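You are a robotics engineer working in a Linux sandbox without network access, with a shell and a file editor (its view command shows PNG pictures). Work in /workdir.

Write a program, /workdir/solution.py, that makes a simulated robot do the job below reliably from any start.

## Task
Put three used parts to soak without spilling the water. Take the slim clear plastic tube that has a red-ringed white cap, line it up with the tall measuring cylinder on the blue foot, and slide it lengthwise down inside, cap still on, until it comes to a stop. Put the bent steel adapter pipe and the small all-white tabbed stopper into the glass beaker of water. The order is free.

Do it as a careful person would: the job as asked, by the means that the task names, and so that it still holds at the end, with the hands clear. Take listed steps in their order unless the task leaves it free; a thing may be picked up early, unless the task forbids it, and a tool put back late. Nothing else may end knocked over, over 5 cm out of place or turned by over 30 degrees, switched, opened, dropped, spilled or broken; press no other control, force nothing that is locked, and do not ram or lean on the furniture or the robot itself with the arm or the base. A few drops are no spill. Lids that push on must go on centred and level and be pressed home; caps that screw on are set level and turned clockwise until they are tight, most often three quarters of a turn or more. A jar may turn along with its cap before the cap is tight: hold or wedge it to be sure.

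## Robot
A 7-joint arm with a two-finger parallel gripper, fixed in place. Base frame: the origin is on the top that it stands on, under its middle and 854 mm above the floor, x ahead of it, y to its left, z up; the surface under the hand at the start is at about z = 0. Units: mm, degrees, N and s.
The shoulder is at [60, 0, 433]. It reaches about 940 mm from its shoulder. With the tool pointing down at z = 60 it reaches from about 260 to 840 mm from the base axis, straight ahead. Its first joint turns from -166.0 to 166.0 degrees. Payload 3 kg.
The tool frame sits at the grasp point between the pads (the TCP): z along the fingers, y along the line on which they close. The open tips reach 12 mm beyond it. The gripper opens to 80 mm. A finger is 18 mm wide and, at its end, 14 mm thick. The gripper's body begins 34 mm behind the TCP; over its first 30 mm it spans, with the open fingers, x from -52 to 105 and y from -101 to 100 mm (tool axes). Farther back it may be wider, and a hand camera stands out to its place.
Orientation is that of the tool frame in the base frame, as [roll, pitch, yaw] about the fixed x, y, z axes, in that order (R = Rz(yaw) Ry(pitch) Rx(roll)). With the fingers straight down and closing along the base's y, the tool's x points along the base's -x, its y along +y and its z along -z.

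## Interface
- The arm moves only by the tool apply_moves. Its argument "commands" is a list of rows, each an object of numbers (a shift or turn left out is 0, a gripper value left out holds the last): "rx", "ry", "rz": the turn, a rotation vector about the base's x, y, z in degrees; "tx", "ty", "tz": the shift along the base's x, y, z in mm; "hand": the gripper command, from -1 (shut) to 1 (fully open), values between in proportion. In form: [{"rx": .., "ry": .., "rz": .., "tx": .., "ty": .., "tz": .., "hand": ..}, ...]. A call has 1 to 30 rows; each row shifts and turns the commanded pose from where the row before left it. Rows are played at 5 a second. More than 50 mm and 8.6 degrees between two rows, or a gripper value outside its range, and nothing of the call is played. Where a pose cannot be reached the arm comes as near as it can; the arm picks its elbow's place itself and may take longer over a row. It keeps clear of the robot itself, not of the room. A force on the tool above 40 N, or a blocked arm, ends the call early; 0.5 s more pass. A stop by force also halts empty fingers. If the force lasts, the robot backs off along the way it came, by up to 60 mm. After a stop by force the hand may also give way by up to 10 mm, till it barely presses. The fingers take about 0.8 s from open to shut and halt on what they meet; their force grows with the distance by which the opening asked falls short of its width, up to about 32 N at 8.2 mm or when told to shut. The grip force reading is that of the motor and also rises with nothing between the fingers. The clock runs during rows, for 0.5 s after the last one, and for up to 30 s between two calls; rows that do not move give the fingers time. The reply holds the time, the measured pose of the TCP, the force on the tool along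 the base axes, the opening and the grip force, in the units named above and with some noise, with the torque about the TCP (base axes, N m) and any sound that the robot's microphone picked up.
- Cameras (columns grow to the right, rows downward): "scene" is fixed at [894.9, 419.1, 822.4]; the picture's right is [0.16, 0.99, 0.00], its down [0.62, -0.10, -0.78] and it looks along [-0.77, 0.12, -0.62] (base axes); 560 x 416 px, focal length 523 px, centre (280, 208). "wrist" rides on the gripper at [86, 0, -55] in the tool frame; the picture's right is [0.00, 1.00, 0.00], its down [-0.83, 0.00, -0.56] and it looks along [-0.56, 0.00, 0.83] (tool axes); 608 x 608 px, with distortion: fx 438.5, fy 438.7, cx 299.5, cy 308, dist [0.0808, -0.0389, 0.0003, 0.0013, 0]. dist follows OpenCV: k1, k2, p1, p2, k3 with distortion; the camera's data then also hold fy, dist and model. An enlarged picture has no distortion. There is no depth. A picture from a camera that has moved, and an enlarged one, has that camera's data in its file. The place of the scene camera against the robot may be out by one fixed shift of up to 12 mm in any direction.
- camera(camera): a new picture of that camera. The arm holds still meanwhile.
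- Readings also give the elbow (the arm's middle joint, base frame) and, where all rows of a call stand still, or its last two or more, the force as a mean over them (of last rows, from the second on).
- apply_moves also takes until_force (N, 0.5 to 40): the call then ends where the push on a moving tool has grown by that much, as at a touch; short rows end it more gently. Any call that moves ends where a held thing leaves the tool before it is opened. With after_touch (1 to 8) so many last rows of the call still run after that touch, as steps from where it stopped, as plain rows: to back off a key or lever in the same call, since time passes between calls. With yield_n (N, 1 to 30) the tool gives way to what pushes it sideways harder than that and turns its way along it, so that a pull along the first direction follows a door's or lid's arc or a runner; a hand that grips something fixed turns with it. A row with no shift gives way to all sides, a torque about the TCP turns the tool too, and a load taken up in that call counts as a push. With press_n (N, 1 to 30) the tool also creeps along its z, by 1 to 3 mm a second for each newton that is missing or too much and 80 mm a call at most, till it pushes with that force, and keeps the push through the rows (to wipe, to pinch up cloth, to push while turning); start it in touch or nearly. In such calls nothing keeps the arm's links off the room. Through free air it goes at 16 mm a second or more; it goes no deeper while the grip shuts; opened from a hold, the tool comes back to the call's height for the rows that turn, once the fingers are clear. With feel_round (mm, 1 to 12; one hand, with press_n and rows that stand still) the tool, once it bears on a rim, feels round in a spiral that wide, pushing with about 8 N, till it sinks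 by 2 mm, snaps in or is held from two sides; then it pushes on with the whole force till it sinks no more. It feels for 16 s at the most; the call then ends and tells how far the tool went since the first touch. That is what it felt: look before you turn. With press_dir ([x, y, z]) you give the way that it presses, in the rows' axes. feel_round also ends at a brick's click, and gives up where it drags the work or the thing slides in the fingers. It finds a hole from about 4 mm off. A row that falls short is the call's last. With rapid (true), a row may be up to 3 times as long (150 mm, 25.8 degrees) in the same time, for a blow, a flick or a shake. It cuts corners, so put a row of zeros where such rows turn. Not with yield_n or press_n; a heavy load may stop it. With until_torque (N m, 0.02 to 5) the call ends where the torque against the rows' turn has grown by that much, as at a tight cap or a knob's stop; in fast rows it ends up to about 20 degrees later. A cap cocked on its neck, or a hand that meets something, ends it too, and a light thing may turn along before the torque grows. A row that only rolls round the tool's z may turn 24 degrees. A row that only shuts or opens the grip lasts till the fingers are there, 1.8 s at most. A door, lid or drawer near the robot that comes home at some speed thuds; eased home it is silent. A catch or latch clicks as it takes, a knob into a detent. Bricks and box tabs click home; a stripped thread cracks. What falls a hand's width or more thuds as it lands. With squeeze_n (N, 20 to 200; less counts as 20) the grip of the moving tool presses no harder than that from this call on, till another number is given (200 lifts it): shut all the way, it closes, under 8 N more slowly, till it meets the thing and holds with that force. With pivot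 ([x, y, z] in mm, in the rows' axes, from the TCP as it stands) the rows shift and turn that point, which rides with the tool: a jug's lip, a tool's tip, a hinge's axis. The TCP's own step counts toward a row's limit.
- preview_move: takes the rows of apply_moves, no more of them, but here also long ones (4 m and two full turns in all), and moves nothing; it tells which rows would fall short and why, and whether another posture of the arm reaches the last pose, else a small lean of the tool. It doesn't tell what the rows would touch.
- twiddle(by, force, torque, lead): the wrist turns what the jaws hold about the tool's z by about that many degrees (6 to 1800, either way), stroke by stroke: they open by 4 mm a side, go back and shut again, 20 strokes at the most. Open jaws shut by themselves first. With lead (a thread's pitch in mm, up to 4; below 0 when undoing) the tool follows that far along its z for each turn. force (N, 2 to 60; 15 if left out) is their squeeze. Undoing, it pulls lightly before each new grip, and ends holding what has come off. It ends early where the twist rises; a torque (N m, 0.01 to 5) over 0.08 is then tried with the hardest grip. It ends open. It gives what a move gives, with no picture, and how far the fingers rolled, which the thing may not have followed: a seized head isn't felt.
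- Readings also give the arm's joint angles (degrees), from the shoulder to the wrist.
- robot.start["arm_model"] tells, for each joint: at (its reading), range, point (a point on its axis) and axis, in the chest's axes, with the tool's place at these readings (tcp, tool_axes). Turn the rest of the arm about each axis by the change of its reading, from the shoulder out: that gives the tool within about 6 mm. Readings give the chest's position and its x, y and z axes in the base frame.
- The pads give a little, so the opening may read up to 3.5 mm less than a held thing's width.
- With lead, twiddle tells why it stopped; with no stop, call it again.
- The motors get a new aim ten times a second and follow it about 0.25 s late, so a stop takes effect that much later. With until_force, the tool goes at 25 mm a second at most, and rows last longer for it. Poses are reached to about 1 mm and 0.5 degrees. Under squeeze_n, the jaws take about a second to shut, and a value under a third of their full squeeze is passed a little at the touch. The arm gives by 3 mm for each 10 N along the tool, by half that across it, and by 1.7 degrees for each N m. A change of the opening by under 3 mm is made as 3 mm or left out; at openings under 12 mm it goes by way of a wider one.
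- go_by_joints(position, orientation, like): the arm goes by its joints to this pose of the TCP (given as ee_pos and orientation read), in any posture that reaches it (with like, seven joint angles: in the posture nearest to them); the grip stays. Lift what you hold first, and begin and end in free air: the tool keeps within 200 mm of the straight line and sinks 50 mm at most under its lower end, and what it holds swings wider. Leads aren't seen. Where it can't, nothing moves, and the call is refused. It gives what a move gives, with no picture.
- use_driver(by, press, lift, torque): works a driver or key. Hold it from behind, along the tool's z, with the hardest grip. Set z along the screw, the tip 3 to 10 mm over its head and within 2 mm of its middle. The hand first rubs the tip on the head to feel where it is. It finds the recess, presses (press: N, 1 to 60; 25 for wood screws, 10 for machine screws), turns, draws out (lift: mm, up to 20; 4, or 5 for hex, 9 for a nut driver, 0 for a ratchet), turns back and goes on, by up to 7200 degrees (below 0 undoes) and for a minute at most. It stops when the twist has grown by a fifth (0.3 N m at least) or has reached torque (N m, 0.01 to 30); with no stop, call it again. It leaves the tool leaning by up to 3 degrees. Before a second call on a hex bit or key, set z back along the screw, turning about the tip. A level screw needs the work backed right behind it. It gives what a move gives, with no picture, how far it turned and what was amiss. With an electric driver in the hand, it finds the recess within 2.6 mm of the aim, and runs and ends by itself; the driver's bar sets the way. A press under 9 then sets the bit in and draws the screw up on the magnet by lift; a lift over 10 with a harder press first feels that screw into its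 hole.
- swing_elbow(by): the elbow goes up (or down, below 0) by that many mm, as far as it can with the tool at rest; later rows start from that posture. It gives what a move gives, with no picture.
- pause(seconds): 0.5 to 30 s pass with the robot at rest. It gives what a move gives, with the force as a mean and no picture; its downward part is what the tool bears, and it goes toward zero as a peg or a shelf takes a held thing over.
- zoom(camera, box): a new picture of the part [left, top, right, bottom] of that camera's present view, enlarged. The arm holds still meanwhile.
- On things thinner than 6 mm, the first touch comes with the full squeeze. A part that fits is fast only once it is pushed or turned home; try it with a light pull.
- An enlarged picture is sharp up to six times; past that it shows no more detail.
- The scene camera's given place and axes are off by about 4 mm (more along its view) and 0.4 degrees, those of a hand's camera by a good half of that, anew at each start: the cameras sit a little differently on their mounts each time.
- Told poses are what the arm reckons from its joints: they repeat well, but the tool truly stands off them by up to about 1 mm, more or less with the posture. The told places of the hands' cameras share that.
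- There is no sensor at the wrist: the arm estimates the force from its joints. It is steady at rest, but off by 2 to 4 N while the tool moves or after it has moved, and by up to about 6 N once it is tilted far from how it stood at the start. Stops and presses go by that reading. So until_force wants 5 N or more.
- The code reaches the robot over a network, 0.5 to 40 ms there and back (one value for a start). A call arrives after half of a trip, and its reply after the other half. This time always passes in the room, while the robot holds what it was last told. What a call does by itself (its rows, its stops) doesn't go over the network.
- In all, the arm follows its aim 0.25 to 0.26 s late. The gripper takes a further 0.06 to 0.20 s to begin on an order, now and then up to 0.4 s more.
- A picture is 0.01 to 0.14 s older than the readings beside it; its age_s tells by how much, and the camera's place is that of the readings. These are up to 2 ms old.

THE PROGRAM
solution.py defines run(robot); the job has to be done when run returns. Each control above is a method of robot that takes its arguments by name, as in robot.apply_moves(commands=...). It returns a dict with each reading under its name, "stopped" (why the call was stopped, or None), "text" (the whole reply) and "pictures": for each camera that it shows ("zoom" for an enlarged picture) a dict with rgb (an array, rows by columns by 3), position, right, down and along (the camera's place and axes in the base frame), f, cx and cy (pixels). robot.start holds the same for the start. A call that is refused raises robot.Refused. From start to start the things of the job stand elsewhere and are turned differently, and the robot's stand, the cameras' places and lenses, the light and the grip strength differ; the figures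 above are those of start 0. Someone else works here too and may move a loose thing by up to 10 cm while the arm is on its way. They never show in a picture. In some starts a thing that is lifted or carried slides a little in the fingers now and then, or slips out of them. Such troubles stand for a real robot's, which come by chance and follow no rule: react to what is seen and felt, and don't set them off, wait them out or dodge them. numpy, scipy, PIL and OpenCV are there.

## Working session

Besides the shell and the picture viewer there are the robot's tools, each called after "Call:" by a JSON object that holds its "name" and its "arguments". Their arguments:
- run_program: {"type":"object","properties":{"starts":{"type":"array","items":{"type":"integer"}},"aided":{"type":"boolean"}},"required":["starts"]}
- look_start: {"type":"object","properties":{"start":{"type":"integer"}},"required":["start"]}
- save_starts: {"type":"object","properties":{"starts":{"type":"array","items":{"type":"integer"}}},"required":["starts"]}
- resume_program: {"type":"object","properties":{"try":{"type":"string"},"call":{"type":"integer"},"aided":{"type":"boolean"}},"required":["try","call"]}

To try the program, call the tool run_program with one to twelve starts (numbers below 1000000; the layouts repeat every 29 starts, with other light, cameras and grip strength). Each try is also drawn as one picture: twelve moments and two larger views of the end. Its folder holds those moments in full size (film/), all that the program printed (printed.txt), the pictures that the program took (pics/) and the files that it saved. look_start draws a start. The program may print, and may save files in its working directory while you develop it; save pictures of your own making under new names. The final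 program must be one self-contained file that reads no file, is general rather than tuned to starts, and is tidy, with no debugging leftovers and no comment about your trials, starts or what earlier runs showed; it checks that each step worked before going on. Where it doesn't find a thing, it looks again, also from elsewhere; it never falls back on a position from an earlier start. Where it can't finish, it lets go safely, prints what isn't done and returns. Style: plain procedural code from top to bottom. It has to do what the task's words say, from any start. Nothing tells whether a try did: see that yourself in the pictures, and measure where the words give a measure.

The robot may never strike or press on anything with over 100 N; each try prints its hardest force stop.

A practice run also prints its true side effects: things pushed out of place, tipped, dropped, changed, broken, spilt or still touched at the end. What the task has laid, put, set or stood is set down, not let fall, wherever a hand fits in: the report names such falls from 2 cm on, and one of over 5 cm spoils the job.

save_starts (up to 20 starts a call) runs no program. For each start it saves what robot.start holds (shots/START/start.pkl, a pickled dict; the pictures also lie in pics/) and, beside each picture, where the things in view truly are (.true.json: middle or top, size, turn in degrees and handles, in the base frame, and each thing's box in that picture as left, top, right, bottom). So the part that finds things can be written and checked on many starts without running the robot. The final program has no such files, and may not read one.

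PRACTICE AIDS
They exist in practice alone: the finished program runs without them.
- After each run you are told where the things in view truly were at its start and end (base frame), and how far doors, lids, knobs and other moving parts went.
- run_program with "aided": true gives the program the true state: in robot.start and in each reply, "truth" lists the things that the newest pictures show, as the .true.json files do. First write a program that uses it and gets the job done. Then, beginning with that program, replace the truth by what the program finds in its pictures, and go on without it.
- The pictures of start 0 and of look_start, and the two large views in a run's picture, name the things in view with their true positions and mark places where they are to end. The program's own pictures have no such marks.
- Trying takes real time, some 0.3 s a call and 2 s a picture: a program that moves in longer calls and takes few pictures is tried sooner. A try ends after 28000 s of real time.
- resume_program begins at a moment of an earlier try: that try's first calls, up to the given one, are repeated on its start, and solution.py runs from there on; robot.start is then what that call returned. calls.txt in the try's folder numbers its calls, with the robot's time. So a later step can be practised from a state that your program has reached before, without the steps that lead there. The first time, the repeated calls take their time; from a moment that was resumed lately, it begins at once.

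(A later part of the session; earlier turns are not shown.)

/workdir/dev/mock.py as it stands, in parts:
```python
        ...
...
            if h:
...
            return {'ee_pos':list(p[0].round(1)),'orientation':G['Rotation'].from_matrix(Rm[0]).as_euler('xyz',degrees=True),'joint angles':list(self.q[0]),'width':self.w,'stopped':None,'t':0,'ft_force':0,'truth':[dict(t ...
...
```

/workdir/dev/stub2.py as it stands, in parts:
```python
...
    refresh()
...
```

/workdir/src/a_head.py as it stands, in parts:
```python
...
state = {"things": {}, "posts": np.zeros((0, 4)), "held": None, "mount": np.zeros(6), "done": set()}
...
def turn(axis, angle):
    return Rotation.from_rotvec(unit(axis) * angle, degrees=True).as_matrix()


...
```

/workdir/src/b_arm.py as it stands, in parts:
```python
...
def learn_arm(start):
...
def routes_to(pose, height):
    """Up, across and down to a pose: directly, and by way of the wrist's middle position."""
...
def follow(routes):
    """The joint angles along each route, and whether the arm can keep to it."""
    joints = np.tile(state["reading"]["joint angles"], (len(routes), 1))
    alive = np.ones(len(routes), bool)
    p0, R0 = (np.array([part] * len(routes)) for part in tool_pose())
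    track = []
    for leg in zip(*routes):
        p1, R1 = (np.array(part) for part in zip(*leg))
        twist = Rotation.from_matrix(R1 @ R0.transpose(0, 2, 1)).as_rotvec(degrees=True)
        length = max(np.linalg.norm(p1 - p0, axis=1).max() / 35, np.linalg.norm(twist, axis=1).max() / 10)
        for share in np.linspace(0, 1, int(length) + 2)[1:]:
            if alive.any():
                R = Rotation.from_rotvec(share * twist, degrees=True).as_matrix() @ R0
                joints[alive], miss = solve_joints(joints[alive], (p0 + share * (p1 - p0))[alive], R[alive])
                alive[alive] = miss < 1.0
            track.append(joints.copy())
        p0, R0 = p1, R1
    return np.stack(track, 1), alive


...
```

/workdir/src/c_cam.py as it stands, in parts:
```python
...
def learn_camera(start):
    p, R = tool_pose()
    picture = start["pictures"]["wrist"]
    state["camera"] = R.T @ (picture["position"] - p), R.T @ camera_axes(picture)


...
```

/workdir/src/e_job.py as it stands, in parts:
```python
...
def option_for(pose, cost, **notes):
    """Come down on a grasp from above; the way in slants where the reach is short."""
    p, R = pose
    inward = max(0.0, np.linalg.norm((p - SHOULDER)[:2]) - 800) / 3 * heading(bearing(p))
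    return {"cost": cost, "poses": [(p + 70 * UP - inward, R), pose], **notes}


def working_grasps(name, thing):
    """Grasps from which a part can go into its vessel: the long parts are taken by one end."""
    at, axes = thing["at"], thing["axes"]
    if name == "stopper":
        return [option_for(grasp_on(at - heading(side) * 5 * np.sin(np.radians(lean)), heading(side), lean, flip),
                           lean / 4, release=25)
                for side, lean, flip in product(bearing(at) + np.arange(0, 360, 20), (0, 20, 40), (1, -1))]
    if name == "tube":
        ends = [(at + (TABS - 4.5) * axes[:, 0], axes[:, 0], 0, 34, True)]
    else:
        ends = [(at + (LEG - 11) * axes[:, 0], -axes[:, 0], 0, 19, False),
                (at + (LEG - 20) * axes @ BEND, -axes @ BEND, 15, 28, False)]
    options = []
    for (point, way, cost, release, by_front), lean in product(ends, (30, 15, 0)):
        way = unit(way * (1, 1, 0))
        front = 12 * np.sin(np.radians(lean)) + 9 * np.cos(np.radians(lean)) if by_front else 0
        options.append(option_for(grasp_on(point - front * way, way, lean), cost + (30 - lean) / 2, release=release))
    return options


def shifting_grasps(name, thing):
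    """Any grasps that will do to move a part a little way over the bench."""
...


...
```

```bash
            option["poses"] += [(lifted, R), (at_height(end[0], lifted[2]), end[1]), end]
            carries.append(option)
        plan = first_in_reach(rank(carries, OPENING, name))
        if plan:
            print(f"moving the {name} to where it can be taken properly")
            grab(name, plan)
            move_to(plan["poses"][2], 10)
            move_to(plan["poses"][3], 15)
            touch_down(plan["poses"][4])
            p, R = tool_pose()
            state["things"][name] = {"at": p + R @ state["held"]["at"], "axes": R @ state["held"]["axes"]}
            let_go(OPENING)
            move_to((p + 60 * UP, R), 15)
            return
    raise Setback(f"there is no room to take the {name}")


def reach_cost(option):
    p, R = option["poses"][1]
    return np.linalg.norm(p - 207 * R[:, 2] - SHOULDER - 433 * UP) / 4 + 20 * (R[:, 0] @ heading(bearing(p)))


def pick_up(name):
    for _ in range(3):
        locate(name)
        plan = first_in_reach(rank(working_grasps(name, state["things"][name]), OPENING, name))
        if plan:
            grab(name, plan)
            state["held"]["release"] = plan["release"]
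            move_to(plan["poses"][0], 12)
            return
        shift(name)
    raise Setback(f"there is no room to take the {name}")


# ---------------------------------------------------------------- putting in

def hanging_poses(down, centre):
    """Tool rotations that point the held part's line (in tool axes) straight down, with the offset of its point."""
    upright = frame(down, np.array([0.0, 0.0, 1.0]))
    for side in range(0, 360, 15):
        R = frame(-UP, heading(side)) @ upright.T
        yield R, R @ centre


def insertion_poses(R):
    """The tool's poses with the tube's tip over the cylinder and with its tabs on the rim."""
    held = state["held"]
    rim = state["things"]["cylinder"]["at"] + UP
    return [(rim + clear * UP - R @ (held["at"] + along * held["axes"][:, 0]), R)
            for along, clear in ((TIP, 20), (TABS, 0))]


def hang_tube():
    """Slide the held tube down into the cylinder until its tabs bear on the rim."""
    for _ in range(3):
        rise()
        locate("cylinder")
        measure_held()
        held = state["held"]
        options = [{"cost": 0, "poses": insertion_poses(R)} for R, _ in hanging_poses(held["axes"][:, 0], held["at"])]
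        plan = first_in_reach(rank(options, held["release"], "cylinder", (TRAVEL + 15,)))
        if not plan:
            raise Setback("there is no way to the cylinder's mouth")
        travel(plan)
        measure_held()
        R = plan["poses"][0][1]
        R = Rotation.align_vectors([-UP], [R @ held["axes"][:, 0]])[0].as_matrix() @ R
        above, home = insertion_poses(R)
        settle_at(above)
        stopped = slide_to((home[0] + 7 * UP, R), 4, until_force=7) or slide_to((home[0] - 6 * UP, R), 0.8, until_force=6)
        check_load()
        short = tool_pose()[0][2] - home[0][2]
        if stopped and short < 10:
            slide_to((tool_pose()[0] + 1.0 * UP, R), 1)
            let_go(held["release"])
            move_to((home[0] + 50 * UP, R), 10)
            return
        print("the tube did not go home; drawing it out again")
        move_to(above, 10)
    raise Setback("the tube does not go into the cylinder")


def beaker_options():
    """Ways to lower the held part into the middle of the beaker, each as deep as the hand allows."""
    held = state["held"]
    rim = state["things"]["beaker"]["at"]
    balls = balls_of(held["name"], held)
    if held["name"] == "stopper":
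        rotations = [frame(lean * heading(bearing(rim)) - UP, heading(side))
                     for side, lean in product(range(0, 360, 20), (0, 0.3))]
        offsets = [np.zeros(3)] * len(rotations)
    else:
        top, bottom = sorted((balls[len(balls) // 2, :3], balls[-1, :3]), key=np.linalg.norm)
        rotations, offsets = zip(*hanging_poses(bottom - top, 0.7 * (top + bottom) / 2 + 0.3 * balls[0, :3]))
    others = obstacles("beaker")
    options = []
    for R, offset in zip(rotations, offsets):
        hang = (balls[:, 3] - balls[:, :3] @ R[2]).max()
        levels = np.arange(rim[2] + hang + 20, BENCH + 5 + hang, -2.0)
        positions = np.array([at_height(rim - offset, z) for z in levels])
        fits = hand_gap(positions, np.array([R] * len(levels)), held["release"], others) > 3
        depth = np.cumprod(fits).sum() - 1
        if depth > 0 and levels[depth] - hang < rim[2] - 5:
            options.append({"cost": levels[depth] - hang, "poses": [(positions[0], R), (positions[depth], R)]})
    return options


def lower_into_beaker():
    held = state["held"]
    locate("beaker")
    measure_held()
    plan = first_in_reach(rank(beaker_options(), held["release"], "beaker", (220, TRAVEL)))
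    if not plan:
        raise Setback("there is no way to the beaker's mouth")
    travel(plan)
    measure_held()
    above, inside = plan["poses"]
    settle_at(above)
    stopped = slide_to(inside, 4, until_force=7)
    check_load()
    if stopped and tool_pose()[0][2] > inside[0][2] + 15:
        move_to(above, 10)
        raise Setback(f"the {held['name']} caught on the beaker")
    let_go(held["release"])
    move_to(above, 8)


def run(robot):
    state["robot"], state["reading"] = robot, robot.start
    learn_arm(robot.start)
    learn_camera(robot.start)
    survey()
    for name in ("stopper", "adapter", "tube"):
        for _ in range(6):
            try:
                if not state["held"]:
                    pick_up(name)
                hang_tube() if name == "tube" else lower_into_beaker()
                rise()
                if arrived(name):
                    state["done"].add(name)
                    del state["things"][name]
                    break
            except Setback as setback:
                print(setback)
                rise()
    print("done:", state["done"])
E
cat >> src/a_head.py <<'E'
OPENING = 40.0
WIDTHS = {"tube": (13, 21), "adapter": (8, 15), "stopper": (7, 24)}
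E
cat > dev/stub.py <<'E'
import pickle, time
LOG={'pics':[],'truth':{}, 'rel':None}
NAMES={'plastic reservoir tube':'tube','measuring cylinder':'cylinder','white tabbed stopper':'stopper','lab beaker':'beaker','bent steel adapter':'adapter','red-ringed cap':'cap'}
_call=call
def call(control,**a):
    r=_call(control,**a)
    for t in r.get('truth',[]):
        n=NAMES.get(t['name'])
        if not n: continue
        o=LOG['truth'].get(n); h=state['held'] and state['held']['name']
        if o and n!=h and n!='cap' and np.linalg.norm(np.array(o['centre'])-t['centre'])>2.5:
            print('  MOVED',n,o['centre'],o['yaw'],'->',t['centre'],t['yaw'],t['tilt'],'t',state['reading']['t'],control,'tool',state['reading']['ee_pos'])
        if n==h and 'ee_pos' in r:
            p,R=tool_pose(); rel=R.T@(np.array(t['centre'])-p)
            if LOG['rel'] is not None and LOG['rel'][0] is state['held'] and np.linalg.norm(rel-LOG['rel'][1])>2: print('  SLID',n,LOG['rel'][1].round(1),rel.round(1),'t',r['t'],r['ee_pos'],'w',r['width'],'tilt',t['tilt'])
            LOG['rel']=(state['held'],rel)
        LOG['truth'][n]=t
    if r.get('stopped'): print('  stop',r['t'],r['ee_pos'],r['ft_force'],r['width'],r['stopped'][:90])
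    if control=='preview_move' and 'short' in r['text']: print('  preview',r['text'][:150])
    for k,p in r.get('pictures',{}).items():
        LOG['pics'].append(dict(kind=k,tag=LOG.get('tag'),pos=list(p['position']),f=p['f'],truth=dict(LOG['truth']),reading={a:state['reading'][a] for a in('ee_pos','orientation','width','t')},held=state['held'] and dict(state['held'])))
        pickle.dump(LOG['pics'],open('log.pkl','wb'))
    return r
def true_thing(n):
    t=LOG['truth'].get(n)
    if not t: return None
    c=np.array(t['centre']); A=turn(UP,t['yaw']-180)
    if n in RIMS: return {'at':at_height(c,RIMS[n][1]),'axes':np.eye(3)}
    if n=='stopper': return {'at':at_height(c,8),'axes':np.eye(3)}
    if n=='tube': return {'at':c+A@[0,65,0],'axes':frame(UP,A@[0,-1.,0])}
    return {'at':at_height(c+A@[17.4,-3.5,0],3),'axes':frame(UP,A@[0,1.,0])}
E
cat > dev/stub2.py <<'E'
def survey():
    LOG['tag']='survey'
    sweep([5,30,55,80,105],620,560)
    refresh()
def refresh():
    for n in ('tube','adapter','stopper','beaker','cylinder'):
        if n not in state['done'] and true_thing(n): state['things'][n]=true_thing(n)
def locate(name):
    LOG['tag']='locate '+name
    th=state['things'][name]
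    pt=th['at'] if name in RIMS else balls_of(name,th)[:,:3].mean(0)
    pic=go_and_look(pt); refresh()
    th=state['things'][name]; pt=th['at'] if name in RIMS else balls_of(name,th)[:,:3].mean(0)
    enlarge(pic,pt,{'tube':85,'adapter':70,'stopper':40,'beaker':60,'cylinder':35}[name])
def confirm(name):
    LOG['tag']='confirm '+name; take_picture(); return true_thing(name)
def clutter(name,th): return 0
def measure_held():
    LOG['tag']='held '+state['held']['name']; take_picture()
def arrived(name):
    v='cylinder' if name=='tube' else 'beaker'
    LOG['tag']='arrived '+name
    pic=go_and_look(state['things'][v]['at']); enlarge(pic,state['things'][v]['at'],60)
    t=LOG['truth'][name]; print('arrived',name,t['centre'],t['tilt'],t['foot_top_z'],'t',state['reading']['t'])
    return np.linalg.norm((t['centre']-state['things'][v]['at'])[:2])<35
_fir=first_in_reach
def first_in_reach(plans):
    p=_fir(plans)
    if p and len(p['poses'])>1: print('  plan',LOG.get('tag'),'cost',round(p['cost']),'gap',round(p['gap']),'end',p['poses'][-1][0].round(),'z',p['poses'][-1][1][:,2].round(2),'h',round(p['route'][1][0][2]))
    return p
E
cat > dev/mock.py <<'E'
import sys,pickle,json,time,numpy as np
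src=''.join(open('/workdir/'+f).read()+'\n' for f in sys.argv[1].split(','))
import os; os.chdir('/tmp')
for i in map(int,sys.argv[2:]):
    G={}; exec(src,G); s=pickle.load(open(f'/workdir/shots/{i}/start.pkl','rb')); st=G['state']
    truth=[t for t in json.load(open(f'/workdir/shots/{i}/pics/000_scene.true.json'))['things'] if t['name'] in G['NAMES']]
    class R:
        start=s; q=np.array([s['joint angles']]); w=80.; pose=None
        def rep(self):
            p,Rm,_,_=G['forward'](self.q)
            h=st['held']
            if h:
                t=[t for t in truth if G['NAMES'][t['name']]==h['name']][0]
                if getattr(self,'rel',(None,))[0] is not h: self.rel=(h,Rm[0].T@(t['centre']-p[0]),Rm[0].T@G['turn'](G['UP'],t['yaw']))
                t['centre']=list((p[0]+Rm[0]@self.rel[1]).round(1)); A=Rm[0]@self.rel[2]; t['yaw']=np.degrees(np.arctan2(A[1,0],A[0,0]))
            return {'ee_pos':list(p[0].round(1)),'orientation':G['Rotation'].from_matrix(Rm[0]).as_euler('xyz',degrees=True),'joint angles':list(self.q[0]),'width':self.w,'stopped':None,'t':0,'ft_force':0,'truth':[dict(t) for t in truth],'pictures':{}}
        def apply_moves(self,commands,**k):
            p,Rm,_,_=G['forward'](self.q)
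            for r in commands:
                if 'hand' in r: self.w=(r['hand']+1)*40 or 14.; continue
                p=p+[r['tx'],r['ty'],r['tz']]; Rm=G['Rotation'].from_rotvec([r['rx'],r['ry'],r['rz']],degrees=True).as_matrix()@Rm
                self.q,m=G['solve_joints'](self.q,p,Rm)
            r=self.rep()
            if k.get('until_force')==6: r['stopped']='touch'
            return r
        def preview_move(self,commands): return {'text':'ok'}
        def pause(self,seconds): return self.rep()
        def swing_elbow(self,by):
            p,Rm,_,_=G['forward'](self.q)
            for _ in range(30):
                q=self.q.copy(); q[0,2]-=np.clip(q[0,2],-3,3); q,m=G['solve_joints'](q,p,Rm)
                if m[0]<.5: self.q=q
            return self.rep()
    G['take_picture']=lambda:None; G['enlarge']=lambda *a:None
    print('=== start',i); t=time.time()
    import warnings; warnings.simplefilter('ignore')
    G['run'](R()); print('time',round(time.time()-t,1))
E
export OMP_NUM_THREADS=1; python3 dev/mock.py src/a_head.py,src/b_arm.py,src/c_cam.py,src/e_job.py,dev/stub.py,dev/stub2.py 0 5 17 2>&1 | cut -c1-170
```

```text
=== start 0
  plan locate stopper cost 5 gap 60 end [  6. 603.  10.] z [-0.  0. -1.] h 400
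  plan held stopper cost 99 gap 4 end [233. 591.  89.] z [ 0.  0. -1.] h 291
arrived stopper [np.float64(233.0), np.float64(591.1), np.float64(16.1)] 0 [-4.0, 16.0] t 0
  plan locate adapter cost 4 gap 35 end [ 57. 395.  12.] z [ 0.35 -0.35 -0.87] h 400
  plan held adapter cost 55 gap 4 end [242. 588. 111.] z [-0.86  0.23 -0.46] h 291
arrived adapter [np.float64(164.9), np.float64(587.8), np.float64(74.0)] 92 [-11.0, 20.0] t 0
  plan locate adapter cost 27 gap 2 end [132. 607.  12.] z [ 0.5  -0.02 -0.87] h 400
there is no way to a place to look from
  plan held adapter cost 54 gap 4 end [243. 593. 111.] z [-0.86 -0.23 -0.46] h 291
arrived adapter [np.float64(236.4), np.float64(586.3), np.float64(73.8)] 92 [-11.0, 20.0] t 0
  plan locate tube cost 4 gap 51 end [446. 454.  10.] z [ 0.  0. -1.] h 400
moving the tube to where it can be taken properly
  plan locate tube cost 2 gap 38 end [404. 496.  12.] z [ 0.35 -0.35 -0.87] h 400
  plan held tube cost 25 gap 4 end [312. 776. 264.] z [-0.43  0.75 -0.5 ] h 415
  stop 0 [np.float64(311.7), np.float64(775.9), np.float64(258.2)] 0 14.0 touch
arrived tube [np.float64(261.1), np.float64(863.6), np.float64(190.0)] 90 [-5.0, 23.0] t 0
there is no room to take the tube
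there is no room to take the tube
there is no room to take the tube
there is no room to take the tube
there is no room to take the tube
done: {'adapter', 'stopper'}
time 7.6
=== start 5
  plan locate stopper cost 3 gap 34 end [651. 455.  10.] z [ 0. -0. -1.] h 400
  plan held stopper cost 101 gap 4 end [275. 414.  89.] z [ 0.  0. -1.] h 291
arrived stopper [np.float64(275.2), np.float64(414.0), np.float64(16.0)] 0 [-4.0, 16.0] t 0
  plan locate adapter cost 28 gap 25 end [269. 288.  10.] z [-0. -0. -1.] h 400
  plan held adapter cost 63 gap 3 end [282. 415. 117.] z [-0.87 -0.5   0.  ] h 290
arrived adapter [np.float64(219.0), np.float64(375.0), np.float64(79.8)] 92 [-11.0, 20.0] t 0
  plan locate adapter cost 40 gap 2 end [181. 373.  12.] z [ 0.43  0.25 -0.87] h 400
there is no way to a place to look from
  plan held adapter cost 56 gap 3 end [283. 408. 111.] z [-0.77  0.44 -0.46] h 291
arrived adapter [np.float64(279.7), np.float64(406.4), np.float64(73.7)] 92 [-11.0, 20.0] t 0
  plan locate tube cost 27 gap 13 end [571. 106.  10.] z [ 0.  0. -1.] h 400
moving the tube to where it can be taken properly
  plan locate tube cost 19 gap 11 end [631. 178.  12.] z [-0.32 -0.38 -0.87] h 400
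  plan held tube cost 26 gap 4 end [497. 214. 264.] z [-0.87  0.   -0.5 ] h 415
  stop 0 [np.float64(497.3), np.float64(214.0), np.float64(258.3)] 0 14.0 touch
arrived tube [np.float64(396.0), np.float64(214.0), np.float64(190.2)] 90 [-5.0, 23.0] t 0
  plan locate tube cost 35 gap 40 end [327. 214.  12.] z [ 0.5   0.   -0.87] h 400
  plan held tube cost 26 gap 4 end [312. 125. 264.] z [-0.75 -0.43 -0.5 ] h 415
  stop 0 [np.float64(312.0), np.float64(125.1), np.float64(258.3)] 0 14.0 touch
there is no way to a place to look from
there is no way to a place to look from
there is no way to a place to look from
there is no way to a place to look from
there is no way to a place to look from
done: {'adapter', 'stopper'}
time 5.9
=== start 17
there is no room to take the stopper
there is no room to take the stopper
there is no room to take the stopper
there is no room to take the stopper
there is no room to take the stopper
there is no room to take the stopper
  plan locate adapter cost 59 gap 30 end [300. 232.  11.] z [ 0.18  0.18 -0.97] h 400
  plan held adapter cost 70 gap 4 end [291. 376. 115.] z [-0.84 -0.49 -0.24] h 290
arrived adapter [np.float64(218.7), np.float64(350.1), np.float64(92.6)] 92 [-11.0, 20.0] t 0
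  plan locate adapter cost 45 gap 3 end [196. 343.  12.] z [ 0.47 -0.18 -0.87] h 400
there is no way to a place to look from
  plan held adapter cost 67 gap 4 end [281. 382. 113.] z [ 0.44 -0.77 -0.46] h 290
arrived adapter [np.float64(271.1), np.float64(389.8), np.float64(90.7)] 92 [-11.0, 20.0] t 0
  plan locate tube cost 13 gap 30 end [549.  82.  10.] z [ 0.  0. -1.] h 400
moving the tube to where it can be taken properly
  plan locate tube cost 5 gap 35 end [549. 176.  12.] z [ 0.   -0.5  -0.87] h 400
  plan held tube cost 27 gap 4 end [715. 172. 264.] z [ 0.    0.87 -0.5 ] h 415
  stop 0 [np.float64(715.0), np.float64(171.6), np.float64(258.3)] 0 14.0 touch
arrived tube [np.float64(715.1), np.float64(273.0), np.float64(190.1)] 90 [-5.0, 23.0] t 0
  plan locate tube cost 22 gap 16 end [715. 340.  11.] z [-0.   -0.26 -0.97] h 400
  plan held tube cost 26 gap 4 end [589. 329. 262.] z [-0.68  0.68 -0.26] h 415
  stop 0 [np.float64(588.7), np.float64(329.3), np.float64(256.3)] 0 14.0 touch
there is no way to a place to look from
there is no way to a place to look from
there is no way to a place to look from
there is no way to a place to look from
there is no way to a place to look from
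done: {'adapter'}
time 8.7
```

```bash
cd /workdir; python3 - <<'E'
import re
s=open('dev/mock.py').read()
s=s.replace("            p,Rm,_,_=G['forward'](self.q)\n            for r in commands","            self.rep(); p,Rm,_,_=G['forward'](self.q)\n            for r in commands")
s=s.replace("list((p[0]+Rm[0]@self.rel[1]).round(1))","(p[0]+Rm[0]@self.rel[1]).round(1).tolist()").replace("list(p[0].round(1))","p[0].round(1).tolist()")
open('dev/mock.py','w').write(s)
s=open('src/b_arm.py').read()
s=s.replace('''    """The joint angles along each route, and whether the arm can keep to it."""''','''    """The joint angles along each route after its first lift, and whether the arm can keep to it."""''')
s=s.replace("    for leg in zip(*routes):\n","    for number, leg in enumerate(zip(*routes)):\n")
s=s.replace("            track.append(joints.copy())\n","            if number or share == 1:\n                track.append(joints.copy())\n")
open('src/b_arm.py','w').write(s)
s=open('src/e_job.py').read()
s=s.replace("""    for (point, way, cost, release, by_front), lean in product(ends, (30, 15, 0)):""","""    for (point, way, cost, release, by_front), lean in product(ends, (30, 15, 0) if name == "tube" else (40, 25, 0)):""")
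s=s.replace('''        rotations, offsets = zip(*hanging_poses(bottom - top, 0.7 * (top + bottom) / 2 + 0.3 * balls[0, :3]))
''','''        rotations, offsets = zip(*[pose for lean, share in product((0, 8, 16), (0.3, 0.45)) for pose in hanging_poses(
            turn((0, 1, 0), -lean) @ (bottom - top), 0.75 * (top + share * (bottom - top)) + 0.25 * balls[0, :3])])
''')
open('src/e_job.py','w').write(s)
E
cat > dev/t1.py <<'E'
def run(robot):
    state["robot"], state["reading"] = robot, robot.start
    learn_arm(robot.start); learn_camera(robot.start); survey(); locate('stopper')
    th=state['things']['stopper']
    for (p,R),c in shifting_grasps('stopper',th):
        o=option_for((p,R),c); r=routes_to(o['poses'][0],400)
        t,a=follow([x+o['poses'][1:] for x in r]); print(c/3,p.round(),R[:,0].round(1),a,t[0,-1].round(),t[1,-1].round())
E
export OMP_NUM_THREADS=1; python3 dev/mock.py src/a_head.py,src/b_arm.py,src/c_cam.py,src/e_job.py,dev/stub.py,dev/stub2.py,dev/t1.py 17 2>&1 | cut -c1-170 | tail -28;python3 dev/mock.py src/a_head.py,src/b_arm.py,src/c_cam.py,src/e_job.py,dev/stub.py,dev/stub2.py 0 4 2>&1 | cut -c1-170
```

```text
11.0 [784. 437.  12.] [-0.7 -0.4 -0.6] [ True  True] [31. 99.  0. 30. -0. 12.  0.] [31. 99.  0. 30. -0. 12.  0.]
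11.0 [784. 437.  12.] [0.6 0.4 0.7] [ True  True] [  31.   99.    0.   33.   -0.    6. -180.] [  31.   99.    0.   33.   -0.    6. -180.]
11.0 [784. 437.  12.] [-0.6 -0.4 -0.7] [ True  True] [31. 99. -0. 33. -0.  6.  0.] [31. 99. -0. 33. -0.  6.  0.]
12.0 [783. 437.  12.] [0.7 0.4 0.6] [ True  True] [  27.   99.    9.   31.  -17.   13. -173.] [  27.   99.    9.   31.  -17.   13. -173.]
12.0 [783. 437.  12.] [-0.7 -0.4 -0.6] [ True  True] [31. 98.  0. 33. -1. 12.  0.] [30. 98.  3. 32. -6. 12.  3.]
12.0 [783. 437.  12.] [0.6 0.4 0.7] [ True  True] [  30.   99.    3.   33.   -7.    6. -176.] [  29.   99.    3.   33.   -8.    6. -176.]
12.0 [783. 437.  12.] [-0.6 -0.4 -0.7] [ True  True] [31. 99. -0. 33.  0.  6. -0.] [30. 99.  2. 33. -4.  6.  2.]
13.0 [782. 436.  12.] [0.7 0.4 0.6] [ True  True] [  25.   99.   15.   31.  -29.   13. -168.] [  25.   99.   15.   31.  -28.   13. -168.]
13.0 [782. 436.  12.] [-0.7 -0.4 -0.6] [ True  True] [31. 97.  0. 35. -1. 10.  0.] [30. 97.  3. 35. -6. 11.  3.]
13.0 [782. 436.  12.] [0.6 0.4 0.7] [ True  True] [  27.   99.    9.   33.  -21.    7. -169.] [  27.   99.    9.   33.  -22.    7. -168.]
13.0 [782. 436.  12.] [-0.6 -0.4 -0.7] [ True  True] [31. 98. -0. 35.  0.  5. -0.] [30. 98.  2. 35. -6.  5.  3.]
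14.0 [781. 436.  12.] [0.7 0.4 0.6] [ True  True] [  23.   99.   19.   32.  -36.   13. -165.] [  23.   99.   19.   32.  -36.   13. -165.]
14.0 [781. 436.  12.] [-0.7 -0.4 -0.6] [ True  True] [31. 96.  0. 37. -1. 10.  0.] [30. 96.  2. 36. -6. 10.  3.]
14.0 [781. 436.  12.] [0.6 0.4 0.7] [ True  True] [  25.   99.   12.   33.  -29.    7. -165.] [  25.   99.   12.   33.  -30.    7. -164.]
14.0 [781. 436.  12.] [-0.6 -0.4 -0.7] [ True  True] [31. 97. -0. 37.  1.  4. -0.] [30. 97.  2. 37. -6.  4.  4.]
15.0 [780. 435.  12.] [0.7 0.4 0.6] [ True  True] [  23.   98.   18.   34.  -37.   13. -164.] [  22.   99.   22.   33.  -42.   14. -162.]
15.0 [780. 435.  12.] [-0.7 -0.4 -0.6] [ True  True] [31. 95.  0. 38. -1.  9.  0.] [30. 95.  2. 38. -6.  9.  3.]
15.0 [780. 435.  12.] [0.6 0.4 0.7] [ True  True] [  23.   99.   15.   34.  -37.    7. -161.] [  23.   99.   15.   34.  -37.    7. -161.]
15.0 [780. 435.  12.] [-0.6 -0.4 -0.7] [ True  True] [31. 96. -0. 38.  1.  4. -0.] [30. 96.  2. 38. -6.  4.  4.]
16.0 [779. 435.  12.] [0.7 0.4 0.6] [ True  True] [  22.   97.   18.   35.  -37.   12. -163.] [  21.   98.   21.   35.  -42.   13. -161.]
16.0 [779. 435.  12.] [-0.7 -0.4 -0.6] [ True  True] [31. 94.  0. 39. -1.  8.  0.] [30. 94.  2. 39. -6.  8.  3.]
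16.0 [779. 435.  12.] [0.6 0.4 0.7] [ True  True] [  23.   99.   16.   34.  -40.    7. -159.] [  22.   99.   18.   34.  -43.    8. -158.]
16.0 [779. 435.  12.] [-0.6 -0.4 -0.7] [ True  True] [31. 95. -0. 40.  1.  3. -0.] [30. 96.  2. 39. -6.  3.  4.]
17.0 [778. 434.  12.] [0.7 0.4 0.6] [ True  True] [  22.   96.   17.   37.  -38.   11. -162.] [  21.   97.   20.   36.  -43.   12. -160.]
17.0 [778. 434.  12.] [-0.7 -0.4 -0.6] [ True  True] [31. 93.  0. 41. -1.  8.  0.] [30. 94.  2. 41. -6.  8.  3.]
17.0 [778. 434.  12.] [0.6 0.4 0.7] [ True  True] [  23.   98.   15.   36.  -40.    7. -158.] [  21.   99.   19.   35.  -46.    8. -156.]
17.0 [778. 434.  12.] [-0.6 -0.4 -0.7] [ True  True] [31. 95. -0. 41.  1.  2. -0.] [30. 95.  1. 41. -6.  2.  4.]
time 1.7
=== start 0
  plan locate stopper cost 5 gap 60 end [  6. 603.  10.] z [-0.  0. -1.] h 400
  plan held stopper cost 99 gap 4 end [233. 591.  89.] z [ 0.  0. -1.] h 291
arrived stopper [233.0, 590.9, 86.0] 0 [-4.0, 16.0] t 0
  plan locate adapter cost -2 gap 25 end [ 57. 395.  12.] z [ 0.45 -0.45 -0.77] h 400
  plan held adapter cost 46 gap 3 end [231. 593. 105.] z [ 0.65 -0.   -0.76] h 291
arrived adapter [227.9, 594.1, 67.0] 92 [-11.0, 20.0] t 0
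  plan locate tube cost 8 gap 51 end [446. 454.  10.] z [ 0.  0. -1.] h 400
moving the tube to where it can be taken properly
  plan locate tube cost 5 gap 38 end [404. 496.  12.] z [ 0.35 -0.35 -0.87] h 400
  plan held tube cost 25 gap 4 end [298. 801. 264.] z [-0.61  0.61 -0.5 ] h 415
  stop 0 [298.3, 800.7, 258.3] 0 14.0 touch
arrived tube [296.0, 803.1, 190.1] 90 [-5.0, 23.0] t 0
done: {'tube', 'adapter', 'stopper'}
time 4.3
=== start 4
  plan locate stopper cost 14 gap 20 end [368. 341.  10.] z [ 0. -0. -1.] h 400
  plan held stopper cost 102 gap 4 end [263. 400.  89.] z [ 0.  0. -1.] h 291
arrived stopper [263.0, 400.0, 86.1] 0 [-4.0, 16.0] t 0
  plan locate adapter cost 7 gap 25 end [269. 238.  12.] z [-0.   -0.42 -0.91] h 400
  plan held adapter cost 54 gap 3 end [262. 397. 107.] z [-0.56  0.56 -0.6 ] h 290
arrived adapter [263.3, 394.0, 69.0] 92 [-11.0, 20.0] t 0
  plan locate tube cost 37 gap 7 end [560. 156.  10.] z [ 0. -0. -1.] h 400
  plan held tube cost 28 gap 2 end [663. 220. 260.] z [ 0.  1. -0.] h 415
  stop 0 [663.0, 219.5, 253.5] 0 14.0 touch
there is no way to a place to look from
there is no way to a place to look from
there is no way to a place to look from
there is no way to a place to look from
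there is no way to a place to look from
there is no way to a place to look from
done: {'adapter', 'stopper'}
time 3.6
```

```bash
cd /workdir; cat > dev/t1.py <<'E'
_follow=follow
def follow(routes):
    t,a=_follow(routes); print('    follow',len(routes),'alive',a.sum(),'from',np.round(state['reading']['joint angles']).astype(int).tolist(),state['reading']['ee_pos']); return t,a
E
export OMP_NUM_THREADS=1; python3 dev/mock.py src/a_head.py,src/b_arm.py,src/c_cam.py,src/e_job.py,dev/stub.py,dev/stub2.py,dev/t1.py 17 2>&1 | cut -c1-170 | head -22|tail -17;python3 dev/mock.py src/a_head.py,src/b_arm.py,src/c_cam.py,src/e_job.py,dev/stub.py,dev/stub2.py,dev/t1.py 4 2>&1 | cut -c1-170 | tail -22|head -12
```

```text
    follow 24 alive 24 from [49, -9, 15, 114, 28, 91, 36] [175.9, 455.4, 533.1]
    follow 56 alive 40 from [70, 2, 36, 98, -1, 102, 1] [-66.8, 471.1, 537.2]
    follow 120 alive 0 from [33, 47, 7, 66, -41, 51, -108] [753.0, 452.3, 356.6]
    follow 60 alive 0 from [33, 47, 7, 66, -41, 51, -108] [753.0, 452.3, 356.6]
there is no room to take the stopper
    follow 56 alive 35 from [33, 45, 8, 64, -40, 55, -110] [753.0, 452.3, 400.0]
    follow 120 alive 0 from [33, 47, 7, 66, -41, 51, -108] [753.0, 452.3, 356.6]
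    follow 60 alive 0 from [33, 47, 7, 66, -41, 51, -108] [753.0, 452.3, 356.6]
there is no room to take the stopper
    follow 56 alive 35 from [33, 45, 8, 64, -40, 55, -110] [753.0, 452.3, 400.0]
    follow 120 alive 0 from [33, 47, 7, 66, -41, 51, -108] [752.9, 452.3, 356.6]
    follow 60 alive 0 from [33, 47, 7, 66, -41, 51, -108] [752.9, 452.3, 356.6]
there is no room to take the stopper
    follow 56 alive 35 from [33, 45, 8, 64, -40, 55, -110] [752.9, 452.3, 400.0]
    follow 120 alive 0 from [33, 47, 7, 66, -41, 51, -108] [753.0, 452.3, 356.6]
    follow 60 alive 0 from [33, 47, 7, 66, -41, 51, -108] [753.0, 452.3, 356.6]
there is no room to take the stopper
arrived adapter [263.3, 394.0, 69.0] 92 [-11.0, 20.0] t 0
    follow 56 alive 37 from [32, -7, 46, 138, -32, 61, -56] [226.6, 418.1, 356.9]
    follow 2 alive 2 from [6, 5, 21, 126, -38, 66, -54] [551.4, 144.0, 356.9]
  plan locate tube cost 37 gap 7 end [560. 156.  10.] z [ 0. -0. -1.] h 400
    follow 112 alive 108 from [-1, -2, 18, 126, 1, 56, -73] [559.8, 156.4, 400.0]
    follow 48 alive 21 from [8, 11, 22, 119, -53, 55, -97] [614.5, 212.2, 361.1]
  plan held tube cost 28 gap 2 end [663. 220. 260.] z [ 0.  1. -0.] h 415
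  stop 0 [663.0, 219.5, 253.5] 0 14.0 touch
    follow 34 alive 32 from [1, 26, 0, 109, 91, 89, -136] [662.9, 219.3, 400.0]
there is no way to a place to look from
    follow 18 alive 18 from [1, 26, 0, 109, 91, 89, -136] [662.9, 219.3, 400.0]
there is no way to a place to look from
```

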